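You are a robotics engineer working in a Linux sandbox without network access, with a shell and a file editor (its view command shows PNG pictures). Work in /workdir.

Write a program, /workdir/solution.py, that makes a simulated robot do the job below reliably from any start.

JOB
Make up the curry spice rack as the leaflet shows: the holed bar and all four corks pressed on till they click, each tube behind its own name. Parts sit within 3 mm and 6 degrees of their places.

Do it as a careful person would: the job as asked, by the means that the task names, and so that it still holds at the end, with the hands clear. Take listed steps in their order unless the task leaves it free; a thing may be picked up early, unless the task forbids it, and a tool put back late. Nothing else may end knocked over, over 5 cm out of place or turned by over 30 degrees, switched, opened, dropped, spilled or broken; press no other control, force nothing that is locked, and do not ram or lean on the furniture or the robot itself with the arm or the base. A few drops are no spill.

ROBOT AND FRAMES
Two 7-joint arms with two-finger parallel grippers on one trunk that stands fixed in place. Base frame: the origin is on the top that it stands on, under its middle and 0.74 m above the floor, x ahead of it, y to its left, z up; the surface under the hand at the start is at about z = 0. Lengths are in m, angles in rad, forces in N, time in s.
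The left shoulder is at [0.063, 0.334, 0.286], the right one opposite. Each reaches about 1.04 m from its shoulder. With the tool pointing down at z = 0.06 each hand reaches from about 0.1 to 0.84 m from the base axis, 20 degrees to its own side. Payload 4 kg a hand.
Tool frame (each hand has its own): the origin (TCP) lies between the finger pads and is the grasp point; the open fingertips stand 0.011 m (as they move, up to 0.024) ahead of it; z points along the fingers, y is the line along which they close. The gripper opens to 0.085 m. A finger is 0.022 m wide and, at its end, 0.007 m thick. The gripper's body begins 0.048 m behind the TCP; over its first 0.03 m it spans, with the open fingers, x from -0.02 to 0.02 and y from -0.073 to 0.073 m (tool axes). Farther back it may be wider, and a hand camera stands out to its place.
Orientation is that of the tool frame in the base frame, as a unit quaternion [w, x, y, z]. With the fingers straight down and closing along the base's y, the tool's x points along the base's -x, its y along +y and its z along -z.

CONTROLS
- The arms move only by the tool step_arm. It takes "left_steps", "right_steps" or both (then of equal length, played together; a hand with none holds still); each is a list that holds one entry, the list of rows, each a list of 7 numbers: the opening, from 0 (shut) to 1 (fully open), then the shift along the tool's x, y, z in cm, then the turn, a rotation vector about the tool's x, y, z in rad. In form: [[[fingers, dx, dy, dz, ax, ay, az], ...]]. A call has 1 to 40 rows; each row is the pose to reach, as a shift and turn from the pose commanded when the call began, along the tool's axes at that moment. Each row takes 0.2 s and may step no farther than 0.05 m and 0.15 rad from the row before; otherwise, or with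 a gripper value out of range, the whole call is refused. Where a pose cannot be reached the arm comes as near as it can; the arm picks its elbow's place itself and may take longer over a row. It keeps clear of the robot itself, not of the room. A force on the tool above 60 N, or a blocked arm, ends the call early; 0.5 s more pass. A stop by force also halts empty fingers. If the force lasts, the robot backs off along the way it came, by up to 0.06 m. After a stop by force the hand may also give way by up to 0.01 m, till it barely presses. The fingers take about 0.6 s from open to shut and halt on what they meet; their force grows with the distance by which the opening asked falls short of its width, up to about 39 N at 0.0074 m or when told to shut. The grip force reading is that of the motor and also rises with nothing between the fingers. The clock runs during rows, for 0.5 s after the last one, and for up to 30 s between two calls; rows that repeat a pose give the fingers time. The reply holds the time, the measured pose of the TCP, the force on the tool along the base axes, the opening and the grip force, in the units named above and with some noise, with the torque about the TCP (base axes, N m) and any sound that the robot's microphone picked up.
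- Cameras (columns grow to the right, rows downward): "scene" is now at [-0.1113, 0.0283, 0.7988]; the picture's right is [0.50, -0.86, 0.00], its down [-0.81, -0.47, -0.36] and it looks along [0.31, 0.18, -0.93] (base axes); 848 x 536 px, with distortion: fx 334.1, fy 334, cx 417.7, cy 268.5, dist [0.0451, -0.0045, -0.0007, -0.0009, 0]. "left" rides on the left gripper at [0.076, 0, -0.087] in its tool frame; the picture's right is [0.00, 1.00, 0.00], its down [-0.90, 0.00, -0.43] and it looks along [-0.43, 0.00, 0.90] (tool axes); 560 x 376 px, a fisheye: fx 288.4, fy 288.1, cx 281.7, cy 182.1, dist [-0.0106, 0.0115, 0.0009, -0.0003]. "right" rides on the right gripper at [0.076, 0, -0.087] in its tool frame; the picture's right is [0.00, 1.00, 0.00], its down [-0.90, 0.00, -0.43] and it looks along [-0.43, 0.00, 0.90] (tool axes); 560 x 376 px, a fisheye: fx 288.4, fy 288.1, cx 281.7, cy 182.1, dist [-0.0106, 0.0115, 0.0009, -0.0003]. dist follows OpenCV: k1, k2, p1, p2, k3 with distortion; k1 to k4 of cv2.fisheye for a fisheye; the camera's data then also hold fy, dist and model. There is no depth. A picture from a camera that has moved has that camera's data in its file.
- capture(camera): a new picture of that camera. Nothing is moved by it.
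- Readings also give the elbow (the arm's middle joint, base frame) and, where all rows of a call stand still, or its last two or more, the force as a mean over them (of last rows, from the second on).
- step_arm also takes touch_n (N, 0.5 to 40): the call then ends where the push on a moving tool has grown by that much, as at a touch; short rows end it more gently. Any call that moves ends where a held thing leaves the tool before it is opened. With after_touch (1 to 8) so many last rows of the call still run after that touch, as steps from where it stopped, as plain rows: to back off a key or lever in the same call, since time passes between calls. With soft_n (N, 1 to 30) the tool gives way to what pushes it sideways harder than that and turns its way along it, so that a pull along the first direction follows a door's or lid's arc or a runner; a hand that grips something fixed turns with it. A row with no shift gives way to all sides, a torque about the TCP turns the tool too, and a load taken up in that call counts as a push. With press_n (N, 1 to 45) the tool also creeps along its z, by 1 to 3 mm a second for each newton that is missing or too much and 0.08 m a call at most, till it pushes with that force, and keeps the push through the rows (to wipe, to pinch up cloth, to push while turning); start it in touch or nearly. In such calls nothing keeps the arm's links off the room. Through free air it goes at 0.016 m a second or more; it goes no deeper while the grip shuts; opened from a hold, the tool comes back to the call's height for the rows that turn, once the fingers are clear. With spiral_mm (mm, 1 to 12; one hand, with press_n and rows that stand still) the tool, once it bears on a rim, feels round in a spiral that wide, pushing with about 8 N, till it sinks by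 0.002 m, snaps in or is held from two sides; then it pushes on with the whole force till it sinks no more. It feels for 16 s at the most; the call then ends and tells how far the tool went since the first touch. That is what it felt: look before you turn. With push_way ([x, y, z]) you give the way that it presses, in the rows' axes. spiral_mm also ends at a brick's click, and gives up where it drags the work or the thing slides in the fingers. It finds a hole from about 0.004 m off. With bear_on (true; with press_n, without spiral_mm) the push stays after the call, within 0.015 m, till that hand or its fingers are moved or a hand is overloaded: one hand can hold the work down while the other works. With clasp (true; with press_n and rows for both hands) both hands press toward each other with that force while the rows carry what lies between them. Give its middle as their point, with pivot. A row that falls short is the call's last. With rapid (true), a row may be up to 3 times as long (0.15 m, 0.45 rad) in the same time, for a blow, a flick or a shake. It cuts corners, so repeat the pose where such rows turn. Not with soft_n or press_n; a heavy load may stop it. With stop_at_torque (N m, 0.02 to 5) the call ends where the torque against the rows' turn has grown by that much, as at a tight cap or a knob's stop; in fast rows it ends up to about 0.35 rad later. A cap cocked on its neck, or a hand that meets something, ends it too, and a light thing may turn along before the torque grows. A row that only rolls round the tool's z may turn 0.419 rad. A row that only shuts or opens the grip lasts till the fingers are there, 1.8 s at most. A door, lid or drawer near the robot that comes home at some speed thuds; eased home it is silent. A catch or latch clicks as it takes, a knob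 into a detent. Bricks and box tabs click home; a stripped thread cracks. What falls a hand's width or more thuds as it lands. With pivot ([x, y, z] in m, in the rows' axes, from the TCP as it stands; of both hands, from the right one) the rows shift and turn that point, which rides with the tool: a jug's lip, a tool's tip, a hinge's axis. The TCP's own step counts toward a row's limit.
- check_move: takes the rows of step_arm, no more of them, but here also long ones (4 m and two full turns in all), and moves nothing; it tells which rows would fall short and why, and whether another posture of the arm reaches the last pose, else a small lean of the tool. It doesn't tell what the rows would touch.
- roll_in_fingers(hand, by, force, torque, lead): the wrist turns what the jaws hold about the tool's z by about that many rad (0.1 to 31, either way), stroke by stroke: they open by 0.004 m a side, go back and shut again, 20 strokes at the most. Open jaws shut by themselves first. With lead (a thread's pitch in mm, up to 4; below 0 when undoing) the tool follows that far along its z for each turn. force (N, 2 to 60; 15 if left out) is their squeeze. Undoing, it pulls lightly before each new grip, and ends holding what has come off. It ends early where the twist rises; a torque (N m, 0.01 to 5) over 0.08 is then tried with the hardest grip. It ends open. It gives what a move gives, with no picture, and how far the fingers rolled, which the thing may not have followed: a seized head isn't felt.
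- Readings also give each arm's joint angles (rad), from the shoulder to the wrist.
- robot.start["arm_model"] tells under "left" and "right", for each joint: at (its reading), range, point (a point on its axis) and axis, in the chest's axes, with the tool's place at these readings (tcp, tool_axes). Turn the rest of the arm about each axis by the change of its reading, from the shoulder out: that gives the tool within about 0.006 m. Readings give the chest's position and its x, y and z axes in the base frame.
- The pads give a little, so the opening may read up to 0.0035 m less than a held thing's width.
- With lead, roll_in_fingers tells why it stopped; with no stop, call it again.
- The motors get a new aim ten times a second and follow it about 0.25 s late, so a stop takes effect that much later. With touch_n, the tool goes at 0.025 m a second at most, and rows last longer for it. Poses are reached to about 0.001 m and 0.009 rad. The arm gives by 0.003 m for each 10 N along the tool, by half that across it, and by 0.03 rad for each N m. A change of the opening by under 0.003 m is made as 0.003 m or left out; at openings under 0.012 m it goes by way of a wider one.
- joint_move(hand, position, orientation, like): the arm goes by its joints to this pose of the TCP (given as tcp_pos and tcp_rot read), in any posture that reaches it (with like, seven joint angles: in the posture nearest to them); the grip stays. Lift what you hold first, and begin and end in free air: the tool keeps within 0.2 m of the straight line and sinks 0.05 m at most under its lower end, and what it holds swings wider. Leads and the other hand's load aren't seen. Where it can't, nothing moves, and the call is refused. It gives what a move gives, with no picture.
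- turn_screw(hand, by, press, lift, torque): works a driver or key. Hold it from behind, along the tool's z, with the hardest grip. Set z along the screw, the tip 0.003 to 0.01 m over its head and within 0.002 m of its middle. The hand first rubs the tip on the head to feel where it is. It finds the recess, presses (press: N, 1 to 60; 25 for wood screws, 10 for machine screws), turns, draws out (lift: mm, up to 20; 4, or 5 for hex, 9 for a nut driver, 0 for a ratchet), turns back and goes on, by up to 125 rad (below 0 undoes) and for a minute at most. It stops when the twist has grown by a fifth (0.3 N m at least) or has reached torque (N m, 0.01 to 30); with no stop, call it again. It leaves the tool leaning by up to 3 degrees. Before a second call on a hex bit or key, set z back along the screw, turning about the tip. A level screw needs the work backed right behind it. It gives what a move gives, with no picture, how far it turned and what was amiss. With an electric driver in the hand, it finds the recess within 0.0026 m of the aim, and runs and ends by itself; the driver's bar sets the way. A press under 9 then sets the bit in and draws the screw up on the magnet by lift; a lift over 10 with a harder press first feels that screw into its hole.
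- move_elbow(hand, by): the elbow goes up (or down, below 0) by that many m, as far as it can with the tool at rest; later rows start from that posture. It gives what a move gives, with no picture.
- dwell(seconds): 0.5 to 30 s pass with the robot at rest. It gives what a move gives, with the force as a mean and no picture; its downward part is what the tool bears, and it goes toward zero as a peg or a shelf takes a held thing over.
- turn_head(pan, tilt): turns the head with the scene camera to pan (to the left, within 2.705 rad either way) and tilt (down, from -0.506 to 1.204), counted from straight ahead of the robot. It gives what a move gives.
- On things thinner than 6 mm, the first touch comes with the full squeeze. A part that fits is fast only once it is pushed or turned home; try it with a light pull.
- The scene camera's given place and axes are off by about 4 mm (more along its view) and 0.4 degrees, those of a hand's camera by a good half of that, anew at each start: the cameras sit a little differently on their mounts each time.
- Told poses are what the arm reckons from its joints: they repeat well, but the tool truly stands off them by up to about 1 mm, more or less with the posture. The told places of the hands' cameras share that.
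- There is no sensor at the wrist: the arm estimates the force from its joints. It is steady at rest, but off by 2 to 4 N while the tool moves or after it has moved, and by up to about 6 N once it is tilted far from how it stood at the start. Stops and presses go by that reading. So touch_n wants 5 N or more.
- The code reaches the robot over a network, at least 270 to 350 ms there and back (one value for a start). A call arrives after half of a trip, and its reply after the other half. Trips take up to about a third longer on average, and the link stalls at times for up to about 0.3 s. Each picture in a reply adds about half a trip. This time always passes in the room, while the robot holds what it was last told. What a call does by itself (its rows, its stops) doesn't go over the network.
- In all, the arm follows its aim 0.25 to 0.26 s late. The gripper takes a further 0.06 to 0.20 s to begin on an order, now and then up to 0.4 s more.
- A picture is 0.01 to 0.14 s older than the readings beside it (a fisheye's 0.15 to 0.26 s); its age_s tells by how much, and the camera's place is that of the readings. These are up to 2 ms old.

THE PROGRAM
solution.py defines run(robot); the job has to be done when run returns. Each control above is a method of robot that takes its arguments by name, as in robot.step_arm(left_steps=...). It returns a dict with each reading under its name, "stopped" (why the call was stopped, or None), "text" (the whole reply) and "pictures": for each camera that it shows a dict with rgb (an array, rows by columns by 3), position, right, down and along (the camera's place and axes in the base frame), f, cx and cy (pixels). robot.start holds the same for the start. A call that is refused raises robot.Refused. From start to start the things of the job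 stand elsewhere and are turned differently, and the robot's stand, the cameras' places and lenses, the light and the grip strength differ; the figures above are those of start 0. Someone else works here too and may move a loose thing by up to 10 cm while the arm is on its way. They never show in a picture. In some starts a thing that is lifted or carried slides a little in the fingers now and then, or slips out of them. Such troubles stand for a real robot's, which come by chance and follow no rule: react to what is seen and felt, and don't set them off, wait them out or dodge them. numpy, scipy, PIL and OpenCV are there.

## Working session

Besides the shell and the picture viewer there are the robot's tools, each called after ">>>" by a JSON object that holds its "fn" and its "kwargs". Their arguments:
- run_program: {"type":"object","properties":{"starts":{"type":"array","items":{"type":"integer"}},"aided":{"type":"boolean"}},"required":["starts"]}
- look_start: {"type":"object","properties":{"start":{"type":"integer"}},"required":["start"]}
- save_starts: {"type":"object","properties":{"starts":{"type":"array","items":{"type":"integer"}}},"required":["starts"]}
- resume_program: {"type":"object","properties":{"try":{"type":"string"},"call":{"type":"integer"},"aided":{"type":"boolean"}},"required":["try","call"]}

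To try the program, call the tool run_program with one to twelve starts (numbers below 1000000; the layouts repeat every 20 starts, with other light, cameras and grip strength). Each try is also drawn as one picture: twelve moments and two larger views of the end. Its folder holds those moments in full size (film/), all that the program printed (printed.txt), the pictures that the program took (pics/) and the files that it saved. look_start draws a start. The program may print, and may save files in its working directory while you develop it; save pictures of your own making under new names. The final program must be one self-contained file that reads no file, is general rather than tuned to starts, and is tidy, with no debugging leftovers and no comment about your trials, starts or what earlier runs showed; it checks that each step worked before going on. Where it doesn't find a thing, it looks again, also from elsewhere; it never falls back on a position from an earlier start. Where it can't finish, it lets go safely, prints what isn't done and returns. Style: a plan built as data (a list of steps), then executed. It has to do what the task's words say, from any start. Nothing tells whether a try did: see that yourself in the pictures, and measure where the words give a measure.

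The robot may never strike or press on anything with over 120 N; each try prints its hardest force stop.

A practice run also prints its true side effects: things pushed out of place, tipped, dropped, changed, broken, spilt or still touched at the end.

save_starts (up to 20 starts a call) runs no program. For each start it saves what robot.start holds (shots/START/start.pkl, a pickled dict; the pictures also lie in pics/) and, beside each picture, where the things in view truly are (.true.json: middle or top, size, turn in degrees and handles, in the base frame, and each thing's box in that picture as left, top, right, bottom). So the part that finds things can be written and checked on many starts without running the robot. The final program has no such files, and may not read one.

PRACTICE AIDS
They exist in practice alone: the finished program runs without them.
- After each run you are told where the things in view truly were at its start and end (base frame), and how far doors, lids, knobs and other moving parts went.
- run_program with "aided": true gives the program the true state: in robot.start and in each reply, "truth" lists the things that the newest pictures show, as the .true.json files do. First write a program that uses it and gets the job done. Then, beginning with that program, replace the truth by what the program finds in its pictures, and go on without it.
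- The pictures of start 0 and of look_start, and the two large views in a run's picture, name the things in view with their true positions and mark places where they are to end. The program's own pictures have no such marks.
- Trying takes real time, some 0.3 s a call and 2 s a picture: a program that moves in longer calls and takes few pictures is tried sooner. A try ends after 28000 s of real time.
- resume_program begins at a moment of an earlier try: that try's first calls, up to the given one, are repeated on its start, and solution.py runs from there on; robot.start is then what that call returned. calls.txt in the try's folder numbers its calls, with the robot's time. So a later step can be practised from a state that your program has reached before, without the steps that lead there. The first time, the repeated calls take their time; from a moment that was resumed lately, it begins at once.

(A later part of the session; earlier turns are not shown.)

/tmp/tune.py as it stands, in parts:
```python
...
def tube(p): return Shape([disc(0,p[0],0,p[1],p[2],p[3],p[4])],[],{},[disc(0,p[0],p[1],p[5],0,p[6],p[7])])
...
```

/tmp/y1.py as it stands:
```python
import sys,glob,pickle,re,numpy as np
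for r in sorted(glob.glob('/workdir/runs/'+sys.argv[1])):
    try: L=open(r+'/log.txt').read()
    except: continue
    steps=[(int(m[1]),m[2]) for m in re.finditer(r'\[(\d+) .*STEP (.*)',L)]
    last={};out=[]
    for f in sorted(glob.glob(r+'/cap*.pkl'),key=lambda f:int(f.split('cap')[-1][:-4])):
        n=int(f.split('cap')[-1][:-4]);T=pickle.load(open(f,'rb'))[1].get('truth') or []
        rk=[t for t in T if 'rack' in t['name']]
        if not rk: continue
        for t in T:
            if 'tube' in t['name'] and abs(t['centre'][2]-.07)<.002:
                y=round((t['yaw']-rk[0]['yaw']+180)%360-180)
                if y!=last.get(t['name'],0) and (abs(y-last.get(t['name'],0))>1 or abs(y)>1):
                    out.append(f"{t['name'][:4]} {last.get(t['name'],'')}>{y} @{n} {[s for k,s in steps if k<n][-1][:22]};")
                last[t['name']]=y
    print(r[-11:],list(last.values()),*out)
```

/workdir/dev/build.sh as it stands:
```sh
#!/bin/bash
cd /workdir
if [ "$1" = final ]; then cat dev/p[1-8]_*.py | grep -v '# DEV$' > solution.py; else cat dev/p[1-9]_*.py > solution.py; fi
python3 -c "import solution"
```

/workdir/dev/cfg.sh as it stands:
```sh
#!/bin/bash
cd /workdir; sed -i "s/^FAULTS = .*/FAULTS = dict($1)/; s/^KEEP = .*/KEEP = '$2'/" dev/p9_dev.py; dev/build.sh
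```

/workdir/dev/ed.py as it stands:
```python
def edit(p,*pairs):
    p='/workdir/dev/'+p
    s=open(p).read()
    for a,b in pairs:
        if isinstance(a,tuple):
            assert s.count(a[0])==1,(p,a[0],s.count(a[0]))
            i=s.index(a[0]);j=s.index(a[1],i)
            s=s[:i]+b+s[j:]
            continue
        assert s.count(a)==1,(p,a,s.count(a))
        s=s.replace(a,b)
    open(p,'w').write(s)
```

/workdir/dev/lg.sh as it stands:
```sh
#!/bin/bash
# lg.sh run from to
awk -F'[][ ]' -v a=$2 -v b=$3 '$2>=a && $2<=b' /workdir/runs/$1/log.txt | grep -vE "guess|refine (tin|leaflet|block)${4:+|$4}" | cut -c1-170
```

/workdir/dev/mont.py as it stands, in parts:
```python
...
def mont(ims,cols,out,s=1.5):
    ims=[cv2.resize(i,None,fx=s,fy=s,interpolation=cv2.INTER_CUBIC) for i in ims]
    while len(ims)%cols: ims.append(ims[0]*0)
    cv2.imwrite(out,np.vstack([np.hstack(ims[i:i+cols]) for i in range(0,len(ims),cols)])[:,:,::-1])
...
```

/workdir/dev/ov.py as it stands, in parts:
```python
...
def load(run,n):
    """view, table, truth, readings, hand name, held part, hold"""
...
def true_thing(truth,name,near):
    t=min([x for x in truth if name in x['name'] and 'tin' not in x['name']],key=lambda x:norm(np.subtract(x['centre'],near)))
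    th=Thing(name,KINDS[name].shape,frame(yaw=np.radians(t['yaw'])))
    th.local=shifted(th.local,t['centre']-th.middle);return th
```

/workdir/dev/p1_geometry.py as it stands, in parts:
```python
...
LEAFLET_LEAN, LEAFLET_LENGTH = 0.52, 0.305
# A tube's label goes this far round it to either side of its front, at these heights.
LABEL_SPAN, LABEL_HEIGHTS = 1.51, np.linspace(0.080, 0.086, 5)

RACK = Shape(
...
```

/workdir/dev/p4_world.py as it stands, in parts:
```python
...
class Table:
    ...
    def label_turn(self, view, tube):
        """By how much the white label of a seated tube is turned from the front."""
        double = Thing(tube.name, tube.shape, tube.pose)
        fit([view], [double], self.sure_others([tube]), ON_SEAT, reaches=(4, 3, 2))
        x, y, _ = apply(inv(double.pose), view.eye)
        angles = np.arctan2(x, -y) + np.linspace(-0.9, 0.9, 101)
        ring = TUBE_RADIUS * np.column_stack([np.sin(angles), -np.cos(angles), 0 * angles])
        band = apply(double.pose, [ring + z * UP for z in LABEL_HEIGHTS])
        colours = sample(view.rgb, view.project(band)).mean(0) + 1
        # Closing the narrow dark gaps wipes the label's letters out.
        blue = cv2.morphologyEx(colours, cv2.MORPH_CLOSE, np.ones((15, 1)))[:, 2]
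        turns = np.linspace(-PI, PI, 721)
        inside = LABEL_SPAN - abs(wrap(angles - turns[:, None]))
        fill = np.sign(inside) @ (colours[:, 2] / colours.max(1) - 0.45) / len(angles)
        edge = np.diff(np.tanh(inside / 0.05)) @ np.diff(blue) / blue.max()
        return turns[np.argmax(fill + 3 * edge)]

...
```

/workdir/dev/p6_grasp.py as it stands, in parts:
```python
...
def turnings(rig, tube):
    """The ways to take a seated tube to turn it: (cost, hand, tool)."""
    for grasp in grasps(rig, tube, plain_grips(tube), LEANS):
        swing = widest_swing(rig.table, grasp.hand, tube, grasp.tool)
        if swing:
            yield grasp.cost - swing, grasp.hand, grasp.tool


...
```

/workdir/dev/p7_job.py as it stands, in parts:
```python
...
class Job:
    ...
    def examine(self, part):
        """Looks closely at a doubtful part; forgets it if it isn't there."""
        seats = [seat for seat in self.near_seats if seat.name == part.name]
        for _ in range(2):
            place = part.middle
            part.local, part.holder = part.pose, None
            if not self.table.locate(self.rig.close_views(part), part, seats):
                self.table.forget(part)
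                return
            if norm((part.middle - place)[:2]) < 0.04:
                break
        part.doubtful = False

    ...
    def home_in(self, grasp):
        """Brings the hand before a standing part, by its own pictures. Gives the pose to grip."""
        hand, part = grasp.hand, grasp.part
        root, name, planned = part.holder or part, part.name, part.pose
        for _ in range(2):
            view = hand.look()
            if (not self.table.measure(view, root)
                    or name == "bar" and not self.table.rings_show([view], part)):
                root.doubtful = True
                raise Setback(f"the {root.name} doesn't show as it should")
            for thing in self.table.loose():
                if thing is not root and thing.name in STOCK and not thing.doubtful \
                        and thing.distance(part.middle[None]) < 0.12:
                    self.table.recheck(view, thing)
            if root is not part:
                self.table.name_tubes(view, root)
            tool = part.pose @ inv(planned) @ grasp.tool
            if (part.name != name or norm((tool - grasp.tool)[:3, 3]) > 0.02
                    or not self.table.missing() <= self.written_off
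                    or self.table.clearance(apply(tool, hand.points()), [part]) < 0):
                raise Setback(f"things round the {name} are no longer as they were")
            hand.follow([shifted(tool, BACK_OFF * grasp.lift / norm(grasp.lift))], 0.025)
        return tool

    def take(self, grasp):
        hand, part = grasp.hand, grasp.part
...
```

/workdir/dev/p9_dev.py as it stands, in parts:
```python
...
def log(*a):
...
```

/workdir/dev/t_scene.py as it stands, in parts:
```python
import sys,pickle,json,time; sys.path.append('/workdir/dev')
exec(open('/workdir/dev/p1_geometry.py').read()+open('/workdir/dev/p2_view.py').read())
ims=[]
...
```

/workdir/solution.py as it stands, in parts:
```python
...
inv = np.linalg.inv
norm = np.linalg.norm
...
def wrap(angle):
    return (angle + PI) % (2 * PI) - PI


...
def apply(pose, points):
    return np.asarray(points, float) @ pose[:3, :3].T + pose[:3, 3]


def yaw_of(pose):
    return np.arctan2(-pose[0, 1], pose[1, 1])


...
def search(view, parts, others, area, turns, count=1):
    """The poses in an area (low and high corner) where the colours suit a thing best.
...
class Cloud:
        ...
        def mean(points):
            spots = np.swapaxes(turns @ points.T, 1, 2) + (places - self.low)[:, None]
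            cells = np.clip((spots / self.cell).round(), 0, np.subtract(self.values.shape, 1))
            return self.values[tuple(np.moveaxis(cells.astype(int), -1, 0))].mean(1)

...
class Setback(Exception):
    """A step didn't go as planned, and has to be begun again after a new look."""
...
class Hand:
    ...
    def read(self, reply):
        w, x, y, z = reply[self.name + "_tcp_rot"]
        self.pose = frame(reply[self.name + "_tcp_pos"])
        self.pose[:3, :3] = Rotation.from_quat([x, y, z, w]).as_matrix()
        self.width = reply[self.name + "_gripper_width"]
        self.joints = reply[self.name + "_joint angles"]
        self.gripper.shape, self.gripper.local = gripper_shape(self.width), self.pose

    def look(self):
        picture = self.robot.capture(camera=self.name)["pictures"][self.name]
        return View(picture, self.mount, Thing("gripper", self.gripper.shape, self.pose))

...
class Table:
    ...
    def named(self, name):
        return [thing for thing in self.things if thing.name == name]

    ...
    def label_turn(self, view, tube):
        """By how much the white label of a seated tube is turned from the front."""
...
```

```bash
cd /workdir; dev/cfg.sh "" ""; cat > /tmp/l6.py <<'E'
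import sys; sys.path.append('/workdir/dev')
from ov import *
solution.log=lambda *a:None
E={}
for r in sorted(glob.glob('/workdir/runs/01[789]_*')+glob.glob('/workdir/runs/020_*')):
  for line in open(r+'/log.txt'):
    m=re.match(r'\[(\d+) .*\] label (turmeric|chilli|cumin|cardamom) ',line)
    if not m: continue
    n,name=int(m[1]),m[2]
    v,tb,truth,*_=load(r,n)
    if not truth: continue
    T=true_thing(truth,name,(0,0,0));tube=tb.named(name)[0]
    if tube.holder is None: continue
    tr=np.degrees(wrap(yaw_of(T.pose)-yaw_of(tube.pose)));est=np.degrees(tb.label_turn(v,tube))
    x,y,z=apply(inv(tube.pose),v.eye)
    if abs(tr)<15: E.setdefault((round(np.degrees(np.arctan2(x,-y))/30)*30,name=='turmeric'),[]).append(est-tr)
for k in sorted(E): print(k,len(E[k]),np.mean(E[k]).round(1),np.std(E[k]).round(1),np.round([min(E[k]),max(E[k])],1))
E
python3 /tmp/l6.py; cp /tmp/final_v1.py solution.py; python3 - <<'E'
import sys; sys.path.append('/workdir/dev')
from mont import *
ims=[np.ascontiguousarray(cv2.imread(f'/workdir/runs/022_start15/pics/{n}.png')[::-1,::-1,::-1][100:280,180:380]) for n in ('198_right','201_right','208_right','338_right')]
mont(ims,4,'/tmp/m.png',2)
E
```

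```text
(-90, False) 57 1.3 1.4 [-2.6  4.1]
(-90, True) 7 1.6 0.5 [0.8 2.4]
(-60, True) 3 -0.7 0.8 [-1.3  0.5]
(90, False) 40 0.1 1.0 [-3.2  2.6]
(90, True) 20 0.4 1.1 [-2.2  2.3]
```

View /tmp/m.png

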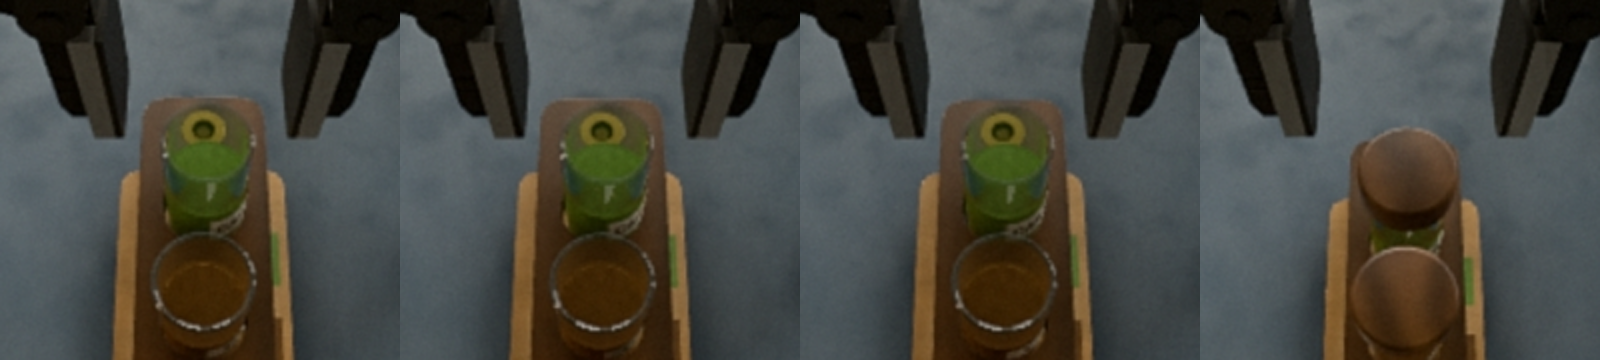

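```bash
cd /workdir; python3 - <<'E'
import sys; sys.path.append('/workdir/dev')
from ed import edit
edit('p1_geometry.py',
("""# A tube's label goes this far round it to either side of its front, at these heights.
LABEL_SPAN, LABEL_HEIGHTS = 1.51, np.linspace(0.080, 0.086, 5)
""","""# A tube's label has its middle at this angle from the front, goes this far round to either
# side of that, and shows over the bar at these heights.
LABEL_MIDDLE, LABEL_SPAN, LABEL_HEIGHTS = 0.013, 1.50, np.linspace(0.080, 0.086, 5)
"""))
edit('p4_world.py',("abs(wrap(angles - turns[:, None]))","abs(wrap(angles - LABEL_MIDDLE - turns[:, None]))"))
edit('p6_grasp.py',
('''    """The ways to take a seated tube to turn it: (cost, hand, tool)."""
''','''    """The ways to take a seated tube to turn it: (cost, hand, tool).

    The camera is best on the side of the empty holes, where no glass is before the label.
    """
'''),
("""            yield grasp.cost - swing, grasp.hand, grasp.tool
""","""            yield grasp.cost - swing + 5 * (grasp.hold[0, 0] < 0), grasp.hand, grasp.tool
"""))
E
dev/cfg.sh "" ""; python3 /tmp/l6.py
```

```text
(-90, False) 57 -0.0 1.4 [-3.6  3.1]
(-90, True) 7 0.2 0.5 [-0.7  0.9]
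(-60, True) 3 -2.0 0.7 [-2.8 -1. ]
(90, False) 40 -0.0 1.0 [-3.2  2.6]
(90, True) 20 0.2 1.1 [-2.7  1.9]
```

>>> {"fn": "run_program", "kwargs": {"starts": [15,17,12,10], "aided": true}}

```text
start 15: the program ran to its end; ended at 630 s after 318 calls; force stops 0; side effects: none; picture: runs/023_start15/film.png
truly, at the start (base frame, m): spice rack middle [0.287, 0.129, 0.04], turned -119.0 degrees; turmeric tube middle [0.387, -0.155, 0.063], turned -126.0 degrees; chilli tube middle [0.448, -0.07, 0.063], turned -126.0 degrees; cumin tube middle [0.357, -0.197, 0.063], turned -126.0 degrees; cardamom tube middle [0.418, -0.113, 0.063], turned -126.0 degrees; holed bar middle [0.35, 0.35, 0.006], turned -119.0 degrees; cork stopper middle [0.483, 0.227, 0.013], turned -110.0 degrees; cork stopper middle [0.235, 0.354, 0.013], turned 156.0 degrees; cork stopper middle [0.159, 0.136, 0.013], turned -51.0 degrees; cork stopper middle [0.485, 0.157, 0.013], turned -37.0 degrees; leaflet middle [0.639, 0.137, 0.133], turned -89.0 degrees; chilli storage tin middle [0.654, 0.53, 0.06], turned -94.0 degrees; filling block middle [0.403, -0.134, 0.015], turned -126.0 degrees; turmeric storage tin middle [0.663, 0.65, 0.06], turned -85.0 degrees; cumin storage tin middle [0.651, -0.23, 0.06], turned -96.0 degrees
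truly, at the end (base frame, m): spice rack middle [0.287, 0.129, 0.04], turned -119.0 degrees; turmeric tube middle [0.315, 0.18, 0.07], turned -119.0 degrees; chilli tube middle [0.296, 0.147, 0.07], turned -118.0 degrees; cumin tube middle [0.278, 0.113, 0.07], turned -119.0 degrees; cardamom tube middle [0.26, 0.08, 0.07], turned -120.0 degrees; holed bar middle [0.287, 0.129, 0.076], turned -119.0 degrees; cork stopper middle [0.296, 0.147, 0.127], turned -138.0 degrees; cork stopper middle [0.26, 0.08, 0.127], turned 141.0 degrees; cork stopper middle [0.278, 0.113, 0.127], turned -65.0 degrees; cork stopper middle [0.315, 0.18, 0.127], turned -51.0 degrees
The rack is made up: the bar and the four corks have clicked.
318 VERDICT OK [0.  1.3 1.5 0.8 1.2 1.2 1.4 0.7 1.1] [0, 1, 0, -1] snaps 5 cpu 40

start 17: the program ran to its end; ended at 642 s after 315 calls; force stops 0; side effects: none; picture: runs/023_start17/film.png
truly, at the start (base frame, m): spice rack middle [0.357, -0.031, 0.04], turned -176.0 degrees; turmeric tube middle [0.199, -0.223, 0.063], turned -122.0 degrees; chilli tube middle [0.254, -0.135, 0.063], turned -122.0 degrees; cumin tube middle [0.171, -0.267, 0.063], turned -122.0 degrees; cardamom tube middle [0.227, -0.179, 0.063], turned -122.0 degrees; holed bar middle [0.427, 0.23, 0.006], turned -95.0 degrees; cork stopper middle [0.346, 0.141, 0.013], turned 75.0 degrees; cork stopper middle [0.4, 0.082, 0.013], turned -96.0 degrees; cork stopper middle [0.14, 0.165, 0.013], turned 69.0 degrees; cork stopper middle [0.313, 0.059, 0.013], turned -105.0 degrees; leaflet middle [0.619, 0.072, 0.133], turned -90.0 degrees; filling block middle [0.213, -0.201, 0.015], turned -122.0 degrees; cumin storage tin middle [0.651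, -0.33, 0.06], turned -96.0 degrees; cardamom storage tin middle [0.652, -0.45, 0.06], turned -96.0 degrees
truly, at the end (base frame, m): spice rack middle [0.357, -0.031, 0.04], turned -176.0 degrees; turmeric tube middle [0.414, -0.027, 0.07], turned -176.0 degrees; chilli tube middle [0.376, -0.029, 0.07], turned -176.0 degrees; cumin tube middle [0.338, -0.033, 0.07], turned -177.0 degrees; cardamom tube middle [0.3, -0.035, 0.07], turned -176.0 degrees; holed bar middle [0.357, -0.031, 0.076], turned 4.0 degrees; cork stopper middle [0.376, -0.029, 0.127], turned 65.0 degrees; cork stopper middle [0.414, -0.027, 0.127], turned -136.0 degrees; cork stopper middle [0.3, -0.035, 0.127], turned 28.0 degrees; cork stopper middle [0.338, -0.033, 0.127], turned -176.0 degrees
The rack is made up: the bar and the four corks have clicked.
315 VERDICT OK [0.  0.5 0.8 0.8 0.5 0.1 0.7 0.7 0.1] [0, 0, -1, 0] snaps 5 cpu 43

start 12: the program ran to its end; ended at 683 s after 338 calls; force stops 0; side effects: none; picture: runs/023_start12/film.png
truly, at the start (base frame, m): spice rack middle [0.29, 0.05, 0.04], turned -90.0 degrees; turmeric tube middle [0.419, -0.242, 0.063], turned -117.0 degrees; chilli tube middle [0.466, -0.149, 0.063], turned -117.0 degrees; cumin tube middle [0.396, -0.288, 0.063], turned -117.0 degrees; cardamom tube middle [0.443, -0.195, 0.063], turned -117.0 degrees; holed bar middle [0.377, 0.088, 0.006], turned 91.0 degrees; cork stopper middle [0.459, 0.176, 0.013], turned 116.0 degrees; cork stopper middle [0.211, 0.149, 0.013], turned 91.0 degrees; cork stopper middle [0.462, 0.096, 0.013], turned 43.0 degrees; cork stopper middle [0.322, 0.186, 0.013], turned 5.0 degrees; filling block middle [0.431, -0.219, 0.015],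 turned -117.0 degrees; leaflet middle [0.643, 0.039, 0.133], turned -89.0 degrees; cumin storage tin middle [0.651, -0.33, 0.06], turned -96.0 degrees; chilli storage tin middle [0.654, 0.43, 0.06], turned -94.0 degrees
truly, at the end (base frame, m): spice rack middle [0.29, 0.051, 0.04], turned -90.0 degrees; turmeric tube middle [0.29, 0.108, 0.07], turned -90.0 degrees; chilli tube middle [0.29, 0.07, 0.07], turned -89.0 degrees; cumin tube middle [0.291, 0.032, 0.07], turned -89.0 degrees; cardamom tube middle [0.291, -0.006, 0.07], turned -89.0 degrees; holed bar middle [0.29, 0.051, 0.076], turned 90.0 degrees; cork stopper middle [0.29, 0.07, 0.127], turned 86.0 degrees; cork stopper middle [0.291, 0.032, 0.127], turned 46.0 degrees; cork stopper middle [0.29, 0.108, 0.127], turned 29.0 degrees; cork stopper middle [0.291, -0.006, 0.127], turned 19.0 degrees
52 SETBACK things round the bar are no longer as they were
While trying to put the bar on the posts: things round the bar are no longer as they were.
58 SETBACK things round the bar are no longer as they were
While trying to put the bar on the posts: things round the bar are no longer as they were.
The rack is made up: the bar and the four corks have clicked.
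338 VERDICT OK [0.  0.5 0.5 1.1 1.1 0.  0.  1.  1. ] [0, 1, 1, 1] snaps 5 cpu 44

start 10: the program ran to its end; ended at 740 s after 354 calls; force stops 0; side effects: none; picture: runs/023_start10/film.png
truly, at the start (base frame, m): spice rack middle [0.237, 0.001, 0.04], turned 169.0 degrees; turmeric tube middle [0.238, -0.239, 0.063], turned -123.0 degrees; chilli tube middle [0.294, -0.152, 0.063], turned -123.0 degrees; cumin tube middle [0.21, -0.283, 0.063], turned -123.0 degrees; cardamom tube middle [0.266, -0.195, 0.063], turned -123.0 degrees; holed bar middle [0.317, 0.174, 0.006], turned -86.0 degrees; cork stopper middle [0.408, -0.037, 0.013], turned 112.0 degrees; cork stopper middle [0.253, 0.25, 0.013], turned 17.0 degrees; cork stopper middle [0.174, 0.286, 0.013], turned -178.0 degrees; cork stopper middle [0.181, 0.123, 0.013], turned 80.0 degrees; chilli storage tin middle [0.654, 0.43, 0.06], turned -94.0 degrees; leaflet middle [0.621, -0.028, 0.133], turned -86.0 degrees; filling block middle [0.252, -0.217, 0.015], turned -123.0 degrees; cumin storage tin middle [0.651, -0.33, 0.06], turned -96.0 degrees; turmeric storage tin middle [0.663, 0.55, 0.06], turned -85.0 degrees; cardamom storage tin middle [0.652, -0.45, 0.06], turned -96.0 degrees
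truly, at the end (base frame, m): spice rack middle [0.237, 0.002, 0.04], turned 169.0 degrees; turmeric tube middle [0.292, -0.009, 0.07], turned 170.0 degrees; chilli tube middle [0.256, -0.002, 0.07], turned 169.0 degrees; cumin tube middle [0.218, 0.005, 0.07], turned 169.0 degrees; cardamom tube middle [0.18, 0.012, 0.07], turned 170.0 degrees; holed bar middle [0.237, 0.002, 0.076], turned -11.0 degrees; cork stopper middle [0.256, -0.002, 0.127], turned 149.0 degrees; cork stopper middle [0.218, 0.005, 0.127], turned 22.0 degrees; cork stopper middle [0.18, 0.012, 0.127], turned -9.0 degrees; cork stopper middle [0.292, -0.009, 0.127], turned 24.0 degrees
198 SETBACK the fingers didn't close on the cork
While trying to put a cork on the turmeric tube: the fingers didn't close on the cork.
The rack is made up: the bar and the four corks have clicked.
354 VERDICT OK [0.  1.1 0.7 0.9 1.5 1.  0.5 0.7 1.4] [1, 0, 0, 1] snaps 5 cpu 53
```

```bash
cd /workdir; python3 /tmp/y1.py '023_*'; grep -h "\] label" runs/023_*/log.txt | awk '{printf "%s %s %s; ", $1,$4,$5}'
```

```text
023_start10 [1, 0, 0, 1]
023_start12 [0, 1, 1, 1] cumi >9 @169 put the cumin tube beh; cumi 9>1 @181 turn the cumin label t;
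023_start15 [0, 1, 0, -1]
023_start17 [0, 0, -1, 0]
[102 turmeric q=-1.50; [131 chilli q=-0.50; [158 cumin q=-2.00; [185 cardamom q=-1.50; [115 turmeric q=-0.50; [142 chilli q=0.00; [174 cumin q=8.00; [181 cumin q=0.50; [208 cardamom q=0.00; [101 turmeric q=0.00; [128 chilli q=0.00; [160 cumin q=0.00; [187 cardamom q=0.00; [99 turmeric q=-1.00; [126 chilli q=-1.00; [154 cumin q=-0.50; [180 cardamom q=-1.50; 
```

```bash
cd /workdir; dev/lg.sh 023_start10 186 215 'grasp|refine rack' | grep -v "refine cork q=0.[789].*d=\[ *-\?[01]\.[0-9]* *-\?[01]\." | cut -c1-150| head -30; sed -n 188,199p runs/023_start10/calls.txt; dev/lg.sh 023_start12 50 60 'grasp|refine rack' | cut -c1-140 | grep -E "bar|SETB|seek"
```

```text
[188 400s] refine cork q=1.00 at [0.181 0.123 0.013] d=[-0.2  0.3  0. ] r=[0. 0. 0.] ERR [ 0.3 -0.   0. ] yaw -80.0 tilt 0/0.0
[188 400s] seek tin q=0.39 at [0.628 0.522 0.06 ] d=[-0. -0.  0.] r=[0. 0. 0.]
[193 415s] refine cork q=0.06 at [ 0.407 -0.037  0.013] d=[ 0.  -0.5  0. ] r=[0. 0. 0.] ERR [-45.9 -40.4   0. ] yaw 66.0 tilt 0/0.0
[193 415s] seek cork q=0.84 at [ 0.42  -0.025  0.013] d=[12.7 11.5  0. ] r=[0. 0. 0.] ERR [-33.3 -28.4   0. ] yaw 66.0 tilt 0/0.0
[198 424s] SETBACK the fingers didn't close on the cork
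[201 432s] refine cork q=1.00 at [0.181 0.123 0.013] d=[-0.1  0.2  0. ] r=[0. 0. 0.] ERR [ 0.4 -0.   0. ] yaw -80.0 tilt 0/0.0
[211 454s] locate cork q=0.86 at [0.48  0.026 0.013] d=[0. 0. 0.] r=[0. 0. 0.] ERR [ 1.  -0.8  0. ] yaw 71.6 tilt 0/0.0
188 400.8 s capture
189 404.6 s check_move
190 412.3 s step_arm
191 412.6 s capture
192 414.8 s step_arm
193 415.1 s capture
194 416.4 s step_arm
195 419.4 s step_arm
196 420.8 s step_arm
197 422.3 s step_arm
198 423.7 s step_arm
199 424.1 s check_move
[50 110s] refine bar q=0.99 at [0.377 0.088 0.006] d=[-1.1 -0.5  0. ] r=[0.  0.  0.9] ERR [-0.1 -0.3  0. ] yaw 0.0 tilt 0/0.0
[52 112s] refine bar q=0.10 at [0.377 0.094 0.006] d=[0.2 6.1 0. ] r=[ 0.   0.  -0.5] ERR [-32.9  85.8   0. ] yaw -1.4 tilt 0/0.0
[52 112s] seek bar q=0.78 at [0.404 0.025 0.006] d=[ 27.  -63.1   0. ] r=[0. 0. 0.] ERR [-6.1 16.6  0. ] yaw -0.9 tilt 0/0.0
[52 112s] SETBACK things round the bar are no longer as they were
[55 122s] refine bar q=0.60 at [0.411 0.028 0.006] d=[7.  3.6 0. ] r=[0.  0.  0.6] ERR [-1.1 23.2  0. ] yaw -0.3 tilt 0/0.0
[58 131s] refine bar q=0.23 at [0.402 0.027 0.006] d=[-2.1  2.   0. ] r=[ 0.   0.  -0.2] ERR [-10.2  21.6   0. ] yaw -1.1 tilt 0/0.0
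[58 131s] seek bar q=0.96 at [0.412 0.005 0.006] d=[  8.  -19.7   0. ] r=[0.  0.  0.7] ERR [-0.2 -0.   0. ] yaw -0.2 tilt 0/0.0
[58 131s] SETBACK things round the bar are no longer as they were
```

```bash
cd /workdir; python3 - <<'E'
import re,glob,numpy as np
# how much does a standing part's place change between the two homing looks?
D=[]
for r in glob.glob('runs/02[03]_*')+glob.glob('runs/01[79]_*'):
    calls=[l.split() for l in open(r+'/calls.txt')]
    L=open(r+'/log.txt').read()
    for m in re.finditer(r'\[(\d+) [^\n]*\] grasp [^\n]*\n(?:\[\d+ [^\n]*CHECK[^\n]*\n)?\[(\d+) \d+s\] refine (\w+) ',L):
        k=re.search(r'\[%d \d+s\] refine %s q=([\d.]+) .*? d=\[(.*?)\] r=\[(.*?)\]'%(int(m[2])+2,m[3]),L)
        if k and float(k[1])>.55: D.append(np.linalg.norm(np.array(k[2].split(),float))+78*abs(np.radians(float(k[3].split()[2])))*(m[3]=='block'))
print(len(D),np.sort(D)[-12:].round(1))
E
python3 - <<'E'
import sys; sys.path.append('/workdir/dev')
from ed import edit
edit('p7_job.py',
('''        """Brings the hand before a standing part, by its own pictures. Gives the pose to grip."""
''','''        """Brings the hand before a standing part, till two of its pictures agree.

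        Gives the pose to grip it in.
        """
'''),
("""        for _ in range(2):
            view = hand.look()
            if (not self.table.measure""","""        for look in range(4):
            view, place = hand.look(), part.place
            if (not self.table.measure"""),
("""0.025)
        return tool
""","""0.025)
            if look > 0 and norm(part.place - place) < 0.002:
                return tool
        raise Setback(f"the {name} doesn't stay in its place")
"""))
E
dev/build.sh final; cp solution.py /tmp/final_v2.py; awk 'length>100' solution.py; diff /tmp/final_v1.py solution.py | grep -c '^>'
```

```text
214 [1.  1.1 1.1 1.1 1.2 1.2 1.3 1.3 1.3 1.4 2.5 4.7]
18
```

>>> {"fn": "run_program", "kwargs": {"starts": [1040,2161,3282,4403,5524,6645,7766,8887,9908,10029]}}

```text
start 1040: the program ran to its end; ended at 789 s after 389 calls; force stops 0; side effects: none; picture: runs/024_start1040/film.png
truly, at the start (base frame, m): spice rack middle [0.104, 0.158, 0.04], turned -80.0 degrees; turmeric tube middle [0.156, -0.136, 0.063], turned -116.0 degrees; chilli tube middle [0.203, -0.043, 0.063], turned -116.0 degrees; cumin tube middle [0.133, -0.183, 0.063], turned -116.0 degrees; cardamom tube middle [0.18, -0.09, 0.063], turned -116.0 degrees; holed bar middle [0.241, 0.369, 0.006], turned 168.0 degrees; cork stopper middle [0.197, 0.167, 0.013], turned -166.0 degrees; cork stopper middle [0.288, 0.159, 0.013], turned -63.0 degrees; cork stopper middle [0.204, 0.074, 0.013], turned -134.0 degrees; cork stopper middle [0.286, 0.235, 0.013], turned -91.0 degrees; chilli storage tin middle [0.504, 0.53, 0.06], turned -94.0 degrees; leaflet middle [0.475, 0.104, 0.133], turned -87.0 degrees; turmeric storage tin middle [0.513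, 0.65, 0.06], turned -85.0 degrees; cumin storage tin middle [0.501, -0.23, 0.06], turned -96.0 degrees; filling block middle [0.168, -0.113, 0.015], turned -116.0 degrees
truly, at the end (base frame, m): spice rack middle [0.106, 0.157, 0.04], turned -80.0 degrees; turmeric tube middle [0.097, 0.213, 0.07], turned -80.0 degrees; chilli tube middle [0.103, 0.175, 0.07], turned -81.0 degrees; cumin tube middle [0.109, 0.138, 0.07], turned -81.0 degrees; cardamom tube middle [0.115, 0.101, 0.07], turned -80.0 degrees; holed bar middle [0.106, 0.157, 0.076], turned 100.0 degrees; cork stopper middle [0.109, 0.138, 0.127], turned -96.0 degrees; cork stopper middle [0.097, 0.213, 0.127], turned -98.0 degrees; cork stopper middle [0.115, 0.101, 0.127], turned -137.0 degrees; cork stopper middle [0.103, 0.175, 0.127], turned -141.0 degrees
While trying to put a cork on the cardamom tube: things round the cork are no longer as they were.
The rack is made up: the bar and the four corks have clicked.

start 2161: the program ran to its end; ended at 649 s after 309 calls; force stops 0; side effects: none; picture: runs/024_start2161/film.png
truly, at the start (base frame, m): spice rack middle [0.252, 0.053, 0.04], turned 140.0 degrees; turmeric tube middle [0.359, -0.207, 0.063], turned -100.0 degrees; chilli tube middle [0.377, -0.104, 0.063], turned -100.0 degrees; cumin tube middle [0.35, -0.258, 0.063], turned -100.0 degrees; cardamom tube middle [0.368, -0.156, 0.063], turned -100.0 degrees; holed bar middle [0.406, 0.207, 0.006], turned 91.0 degrees; cork stopper middle [0.174, 0.258, 0.013], turned 113.0 degrees; cork stopper middle [0.287, 0.306, 0.013], turned -124.0 degrees; cork stopper middle [0.294, 0.181, 0.013], turned -157.0 degrees; cork stopper middle [0.314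, 0.416, 0.013], turned -157.0 degrees; leaflet middle [0.592, 0.051, 0.133], turned -84.0 degrees; filling block middle [0.363, -0.181, 0.015], turned -100.0 degrees; cumin storage tin middle [0.651, -0.28, 0.06], turned -96.0 degrees; chilli storage tin middle [0.654, 0.48, 0.06], turned -94.0 degrees; cardamom storage tin middle [0.652, -0.4, 0.06], turned -96.0 degrees; turmeric storage tin middle [0.663, 0.6, 0.06], turned -85.0 degrees
truly, at the end (base frame, m): spice rack middle [0.253, 0.053, 0.04], turned 140.0 degrees; turmeric tube middle [0.297, 0.017, 0.07], turned 140.0 degrees; chilli tube middle [0.268, 0.041, 0.07], turned 140.0 degrees; cumin tube middle [0.238, 0.066, 0.07], turned 140.0 degrees; cardamom tube middle [0.21, 0.09, 0.07], turned 140.0 degrees; holed bar middle [0.253, 0.053, 0.076], turned 140.0 degrees; cork stopper middle [0.21, 0.09, 0.127], turned -121.0 degrees; cork stopper middle [0.238, 0.066, 0.127], turned -118.0 degrees; cork stopper middle [0.297, 0.017, 0.127], turned -168.0 degrees; cork stopper middle [0.268, 0.041, 0.127], turned 133.0 degrees
The rack is made up: the bar and the four corks have clicked.

start 3282: the program ran to its end; ended at 630 s after 318 calls; force stops 0; side effects: none; picture: runs/024_start3282/film.png
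truly, at the start (base frame, m): spice rack middle [0.307, 0.115, 0.04], turned -90.0 degrees; turmeric tube middle [0.381, -0.208, 0.063], turned -57.0 degrees; chilli tube middle [0.325, -0.121, 0.063], turned -57.0 degrees; cumin tube middle [0.409, -0.252, 0.063], turned -57.0 degrees; cardamom tube middle [0.353, -0.165, 0.063], turned -57.0 degrees; holed bar middle [0.37, 0.369, 0.006], turned 11.0 degrees; cork stopper middle [0.18, 0.066, 0.013], turned 61.0 degrees; cork stopper middle [0.343, 0.265, 0.013], turned -104.0 degrees; cork stopper middle [0.213, 0.229, 0.013], turned -169.0 degrees; cork stopper middle [0.428, 0.186, 0.013], turned -40.0 degrees; leaflet middle [0.622, 0.121, 0.133], turned -87.0 degrees; filling block middle [0.367, -0.187, 0.015], turned -57.0 degrees; cumin storage tin middle [0.651, -0.28, 0.06], turned -96.0 degrees; chilli storage tin middle [0.654, 0.48, 0.06], turned -94.0 degrees; cardamom storage tin middle [0.652, -0.4, 0.06], turned -96.0 degrees
truly, at the end (base frame, m): spice rack middle [0.307, 0.115, 0.04], turned -90.0 degrees; turmeric tube middle [0.307, 0.172, 0.07], turned -90.0 degrees; chilli tube middle [0.308, 0.134, 0.07], turned -90.0 degrees; cumin tube middle [0.308, 0.097, 0.07], turned -90.0 degrees; cardamom tube middle [0.308, 0.059, 0.07], turned -90.0 degrees; holed bar middle [0.307, 0.115, 0.076], turned -90.0 degrees; cork stopper middle [0.308, 0.134, 0.127], turned 47.0 degrees; cork stopper middle [0.308, 0.059, 0.127], turned 136.0 degrees; cork stopper middle [0.308, 0.097, 0.127], turned 162.0 degrees; cork stopper middle [0.307, 0.172, 0.127], turned -55.0 degrees
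The rack is made up: the bar and the four corks have clicked.

start 4403: the program ran to its end; ended at 660 s after 311 calls; force stops 0; side effects: none; picture: runs/024_start4403/film.png
truly, at the start (base frame, m): spice rack middle [0.35, -0.024, 0.04], turned 114.0 degrees; turmeric tube middle [0.209, -0.238, 0.063], turned -80.0 degrees; chilli tube middle [0.191, -0.136, 0.063], turned -80.0 degrees; cumin tube middle [0.217, -0.29, 0.063], turned -80.0 degrees; cardamom tube middle [0.2, -0.187, 0.063], turned -80.0 degrees; holed bar middle [0.318, 0.281, 0.006], turned -80.0 degrees; cork stopper middle [0.42, 0.172, 0.013], turned 90.0 degrees; cork stopper middle [0.144, 0.245, 0.013], turned 125.0 degrees; cork stopper middle [0.18, 0.035, 0.013], turned -143.0 degrees; cork stopper middle [0.153, 0.11, 0.013], turned -93.0 degrees; leaflet middle [0.63, 0.035, 0.133], turned -90.0 degrees; cumin storage tin middle [0.651, -0.38, 0.06], turned -96.0 degrees; chilli storage tin middle [0.654, 0.38, 0.06], turned -94.0 degrees; cardamom storage tin middle [0.652, -0.5, 0.06], turned -96.0 degrees; filling block middle [0.204, -0.213, 0.015], turned -80.0 degrees
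truly, at the end (base frame, m): spice rack middle [0.35, -0.025, 0.04], turned 114.0 degrees; turmeric tube middle [0.373, -0.077, 0.07], turned 114.0 degrees; chilli tube middle [0.358, -0.042, 0.07], turned 114.0 degrees; cumin tube middle [0.343, -0.007, 0.07], turned 113.0 degrees; cardamom tube middle [0.327, 0.027, 0.07], turned 114.0 degrees; holed bar middle [0.35, -0.025, 0.076], turned -66.0 degrees; cork stopper middle [0.373, -0.077, 0.127], turned 69.0 degrees; cork stopper middle [0.327, 0.027, 0.127], turned -107.0 degrees; cork stopper middle [0.358, -0.042, 0.127], turned -119.0 degrees; cork stopper middle [0.343, -0.007, 0.127], turned -111.0 degrees
The rack is made up: the bar and the four corks have clicked.

start 5524: the program ran to its end; ended at 640 s after 314 calls; force stops 0; side effects: none; picture: runs/024_start5524/film.png
truly, at the start (base frame, m): spice rack middle [0.141, 0.022, 0.04], turned -96.0 degrees; turmeric tube middle [0.262, -0.246, 0.063], turned -123.0 degrees; chilli tube middle [0.319, -0.159, 0.063], turned -123.0 degrees; cumin tube middle [0.234, -0.29, 0.063], turned -123.0 degrees; cardamom tube middle [0.291, -0.203, 0.063], turned -123.0 degrees; holed bar middle [0.252, 0.22, 0.006], turned -85.0 degrees; cork stopper middle [0.045, -0.081, 0.013], turned 53.0 degrees; cork stopper middle [0.056, 0.2, 0.013], turned 98.0 degrees; cork stopper middle [0.345, 0.165, 0.013], turned -116.0 degrees; cork stopper middle [0.282, -0.039, 0.013], turned -30.0 degrees; cumin storage tin middle [0.501, -0.38, 0.06], turned -96.0 degrees; leaflet middle [0.484, 0.004, 0.133], turned -89.0 degrees; cardamom storage tin middle [0.502, -0.5, 0.06], turned -96.0 degrees; filling block middle [0.277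, -0.225, 0.015], turned -123.0 degrees; chilli storage tin middle [0.504, 0.38, 0.06], turned -94.0 degrees; turmeric storage tin middle [0.513, 0.5, 0.06], turned -85.0 degrees
truly, at the end (base frame, m): spice rack middle [0.141, 0.023, 0.04], turned -96.0 degrees; turmeric tube middle [0.147, 0.079, 0.07], turned -97.0 degrees; chilli tube middle [0.143, 0.042, 0.07], turned -96.0 degrees; cumin tube middle [0.139, 0.004, 0.07], turned -96.0 degrees; cardamom tube middle [0.135, -0.034, 0.07], turned -97.0 degrees; holed bar middle [0.141, 0.023, 0.076], turned -96.0 degrees; cork stopper middle [0.135, -0.034, 0.127], turned 62.0 degrees; cork stopper middle [0.139, 0.004, 0.127], turned -44.0 degrees; cork stopper middle [0.143, 0.042, 0.127], turned -48.0 degrees; cork stopper middle [0.147, 0.079, 0.127], turned -36.0 degrees
The rack is made up: the bar and the four corks have clicked.

start 6645: the program ran to its end; ended at 676 s after 346 calls; force stops 0; side effects: none; picture: runs/024_start6645/film.png
truly, at the start (base frame, m): spice rack middle [0.354, 0.029, 0.04], turned -47.0 degrees; turmeric tube middle [0.237, -0.253, 0.063], turned -125.0 degrees; chilli tube middle [0.297, -0.168, 0.063], turned -125.0 degrees; cumin tube middle [0.208, -0.296, 0.063], turned -125.0 degrees; cardamom tube middle [0.267, -0.21, 0.063], turned -125.0 degrees; holed bar middle [0.403, 0.256, 0.006], turned -87.0 degrees; cork stopper middle [0.177, 0.048, 0.013], turned -97.0 degrees; cork stopper middle [0.317, 0.205, 0.013], turned -15.0 degrees; cork stopper middle [0.462, 0.234, 0.013], turned -82.0 degrees; cork stopper middle [0.466, 0.16, 0.013], turned 175.0 degrees; leaflet middle [0.61, 0.019, 0.133], turned -90.0 degrees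; filling block middle [0.252, -0.232, 0.015], turned -125.0 degrees; cumin storage tin middle [0.651, -0.33, 0.06], turned -96.0 degrees; chilli storage tin middle [0.654, 0.43, 0.06], turned -94.0 degrees
truly, at the end (base frame, m): spice rack middle [0.275, 0.084, 0.04], turned -45.0 degrees; turmeric tube middle [0.235, 0.124, 0.07], turned -45.0 degrees; chilli tube middle [0.262, 0.098, 0.07], turned -45.0 degrees; cumin tube middle [0.288, 0.07, 0.07], turned -45.0 degrees; cardamom tube middle [0.315, 0.043, 0.07], turned -46.0 degrees; holed bar middle [0.275, 0.084, 0.076], turned -45.0 degrees; cork stopper middle [0.262, 0.098, 0.127], turned -22.0 degrees; cork stopper middle [0.288, 0.07, 0.127], turned -15.0 degrees; cork stopper middle [0.235, 0.124, 0.127], turned -67.0 degrees; cork stopper middle [0.315, 0.043, 0.127], turned -80.0 degrees
While trying to calibrate the left camera: the rack is no longer where it was.
The rack is made up: the bar and the four corks have clicked.

start 7766: the program ran to its end; ended at 688 s after 339 calls; force stops 0; side effects: none; picture: runs/024_start7766/film.png
truly, at the start (base frame, m): spice rack middle [0.342, 0.0, 0.04], turned 37.0 degrees; turmeric tube middle [0.274, -0.266, 0.063], turned -127.0 degrees; chilli tube middle [0.337, -0.183, 0.063], turned -127.0 degrees; cumin tube middle [0.242, -0.307, 0.063], turned -127.0 degrees; cardamom tube middle [0.305, -0.224, 0.063], turned -127.0 degrees; holed bar middle [0.372, 0.252, 0.006], turned -87.0 degrees; cork stopper middle [0.179, 0.154, 0.013], turned 77.0 degrees; cork stopper middle [0.304, 0.201, 0.013], turned 51.0 degrees; cork stopper middle [0.17, 0.214, 0.013], turned -59.0 degrees; cork stopper middle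 [0.199, 0.082, 0.013], turned -82.0 degrees; filling block middle [0.29, -0.245, 0.015], turned -127.0 degrees; leaflet middle [0.597, 0.023, 0.133], turned -84.0 degrees; cumin storage tin middle [0.651, -0.38, 0.06], turned -96.0 degrees; chilli storage tin middle [0.654, 0.38, 0.06], turned -94.0 degrees
truly, at the end (base frame, m): spice rack middle [0.259, 0.024, 0.04], turned 34.0 degrees; turmeric tube middle [0.212, -0.007, 0.07], turned 34.0 degrees; chilli tube middle [0.243, 0.013, 0.07], turned 34.0 degrees; cumin tube middle [0.275, 0.034, 0.07], turned 33.0 degrees; cardamom tube middle [0.307, 0.056, 0.07], turned 37.0 degrees; holed bar middle [0.259, 0.024, 0.076], turned -146.0 degrees; cork stopper middle [0.212, -0.007, 0.127], turned 50.0 degrees; cork stopper middle [0.275, 0.034, 0.127], turned 41.0 degrees; cork stopper middle [0.307, 0.056, 0.127], turned -85.0 degrees; cork stopper middle [0.243, 0.013, 0.127], turned -167.0 degrees
While trying to calibrate the left camera: the rack is no longer where it was.
The rack is made up: the bar and the four corks have clicked.

start 8887: the program ran to its end; ended at 698 s after 339 calls; force stops 0; side effects: none; picture: runs/024_start8887/film.png
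truly, at the start (base frame, m): spice rack middle [0.221, -0.012, 0.04], turned -82.0 degrees; turmeric tube middle [0.212, -0.35, 0.063], turned -117.0 degrees; chilli tube middle [0.259, -0.257, 0.063], turned -117.0 degrees; cumin tube middle [0.189, -0.396, 0.063], turned -117.0 degrees; cardamom tube middle [0.236, -0.303, 0.063], turned -117.0 degrees; holed bar middle [0.356, -0.076, 0.006], turned -62.0 degrees; cork stopper middle [0.041, 0.215, 0.013], turned -2.0 degrees; cork stopper middle [0.189, 0.161, 0.013], turned -132.0 degrees; cork stopper middle [0.29, 0.164, 0.013], turned 32.0 degrees; cork stopper middle [0.128, -0.006, 0.013], turned 171.0 degrees; leaflet middle [0.577, -0.143, 0.133], turned -93.0 degrees; cumin storage tin middle [0.601, -0.43, 0.06], turned -96.0 degrees; chilli storage tin middle [0.604, 0.33, 0.06], turned -94.0 degrees; filling block middle [0.224, -0.326, 0.015], turned -117.0 degrees; cardamom storage tin middle [0.602, -0.55, 0.06], turned -96.0 degrees
truly, at the end (base frame, m): spice rack middle [0.221, -0.012, 0.04], turned -82.0 degrees; turmeric tube middle [0.214, 0.044, 0.07], turned -82.0 degrees; chilli tube middle [0.219, 0.006, 0.07], turned -82.0 degrees; cumin tube middle [0.224, -0.031, 0.07], turned -81.0 degrees; cardamom tube middle [0.23, -0.068, 0.07], turned -82.0 degrees; holed bar middle [0.221, -0.012, 0.076], turned -82.0 degrees; cork stopper middle [0.224, -0.031, 0.127], turned -128.0 degrees; cork stopper middle [0.214, 0.044, 0.127], turned -138.0 degrees; cork stopper middle [0.219, 0.006, 0.127], turned 86.0 degrees; cork stopper middle [0.23, -0.068, 0.127], turned 105.0 degrees
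While trying to put a cork on the turmeric tube: the cork doesn't show as it should.
The rack is made up: the bar and the four corks have clicked.

start 9908: the program ran to its end; ended at 727 s after 344 calls; force stops 0; side effects: none; picture: runs/024_start9908/film.png
truly, at the start (base frame, m): spice rack middle [0.234, 0.087, 0.04], turned -163.0 degrees; turmeric tube middle [0.414, -0.297, 0.063], turned -85.0 degrees; chilli tube middle [0.404, -0.193, 0.063], turned -85.0 degrees; cumin tube middle [0.419, -0.349, 0.063], turned -85.0 degrees; cardamom tube middle [0.409, -0.245, 0.063], turned -85.0 degrees; holed bar middle [0.323, 0.269, 0.006], turned -96.0 degrees; cork stopper middle [0.093, 0.216, 0.013], turned -130.0 degrees; cork stopper middle [0.291, -0.03, 0.013], turned -100.0 degrees; cork stopper middle [0.326, -0.123, 0.013], turned 10.0 degrees; cork stopper middle [0.211, -0.072, 0.013], turned 112.0 degrees; filling block middle [0.411, -0.271, 0.015], turned -85.0 degrees; leaflet middle [0.548, 0.101, 0.133], turned -91.0 degrees; cumin storage tin middle [0.651, -0.38, 0.06], turned -96.0 degrees; cardamom storage tin middle [0.652, -0.5, 0.06], turned -96.0 degrees; chilli storage tin middle [0.654, 0.38, 0.06], turned -94.0 degrees
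truly, at the end (base frame, m): spice rack middle [0.262, 0.03, 0.04], turned -164.0 degrees; turmeric tube middle [0.317, 0.046, 0.07], turned -164.0 degrees; chilli tube middle [0.28, 0.036, 0.07], turned -163.0 degrees; cumin tube middle [0.244, 0.025, 0.07], turned -163.0 degrees; cardamom tube middle [0.208, 0.014, 0.07], turned -162.0 degrees; holed bar middle [0.262, 0.03, 0.076], turned -164.0 degrees; cork stopper middle [0.208, 0.014, 0.127], turned -7.0 degrees; cork stopper middle [0.244, 0.025, 0.127], turned -179.0 degrees; cork stopper middle [0.317, 0.046, 0.127], turned 29.0 degrees; cork stopper middle [0.28, 0.036, 0.127], turned 54.0 degrees
While trying to calibrate the left camera: the rack is no longer where it was.
The rack is made up: the bar and the four corks have clicked.

start 10029: the program ran to its end; ended at 659 s after 326 calls; force stops 0; side effects: none; picture: runs/024_start10029/film.png
truly, at the start (base frame, m): spice rack middle [0.244, 0.138, 0.04], turned -84.0 degrees; turmeric tube middle [0.222, -0.211, 0.063], turned -106.0 degrees; chilli tube middle [0.252, -0.111, 0.063], turned -106.0 degrees; cumin tube middle [0.208, -0.261, 0.063], turned -106.0 degrees; cardamom tube middle [0.237, -0.161, 0.063], turned -106.0 degrees; holed bar middle [0.345, 0.22, 0.006], turned -99.0 degrees; cork stopper middle [0.088, 0.005, 0.013], turned -65.0 degrees; cork stopper middle [0.328, 0.008, 0.013], turned -99.0 degrees; cork stopper middle [0.176, -0.026, 0.013], turned -171.0 degrees; cork stopper middle [0.106, 0.098, 0.013], turned 111.0 degrees; leaflet middle [0.553, 0.164, 0.133], turned -96.0 degrees; cumin storage tin middle [0.601, -0.28, 0.06], turned -96.0 degrees; cardamom storage tin middle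 [0.602, -0.4, 0.06], turned -96.0 degrees; filling block middle [0.23, -0.186, 0.015], turned -106.0 degrees; chilli storage tin middle [0.604, 0.48, 0.06], turned -94.0 degrees
truly, at the end (base frame, m): spice rack middle [0.244, 0.139, 0.04], turned -84.0 degrees; turmeric tube middle [0.239, 0.196, 0.07], turned -84.0 degrees; chilli tube middle [0.242, 0.158, 0.07], turned -84.0 degrees; cumin tube middle [0.247, 0.12, 0.07], turned -85.0 degrees; cardamom tube middle [0.25, 0.082, 0.07], turned -84.0 degrees; holed bar middle [0.244, 0.139, 0.076], turned -84.0 degrees; cork stopper middle [0.25, 0.082, 0.127], turned -149.0 degrees; cork stopper middle [0.242, 0.158, 0.127], turned -108.0 degrees; cork stopper middle [0.239, 0.196, 0.127], turned -165.0 degrees; cork stopper middle [0.247, 0.12, 0.127], turned 102.0 degrees
The rack is made up: the bar and the four corks have clicked.
```

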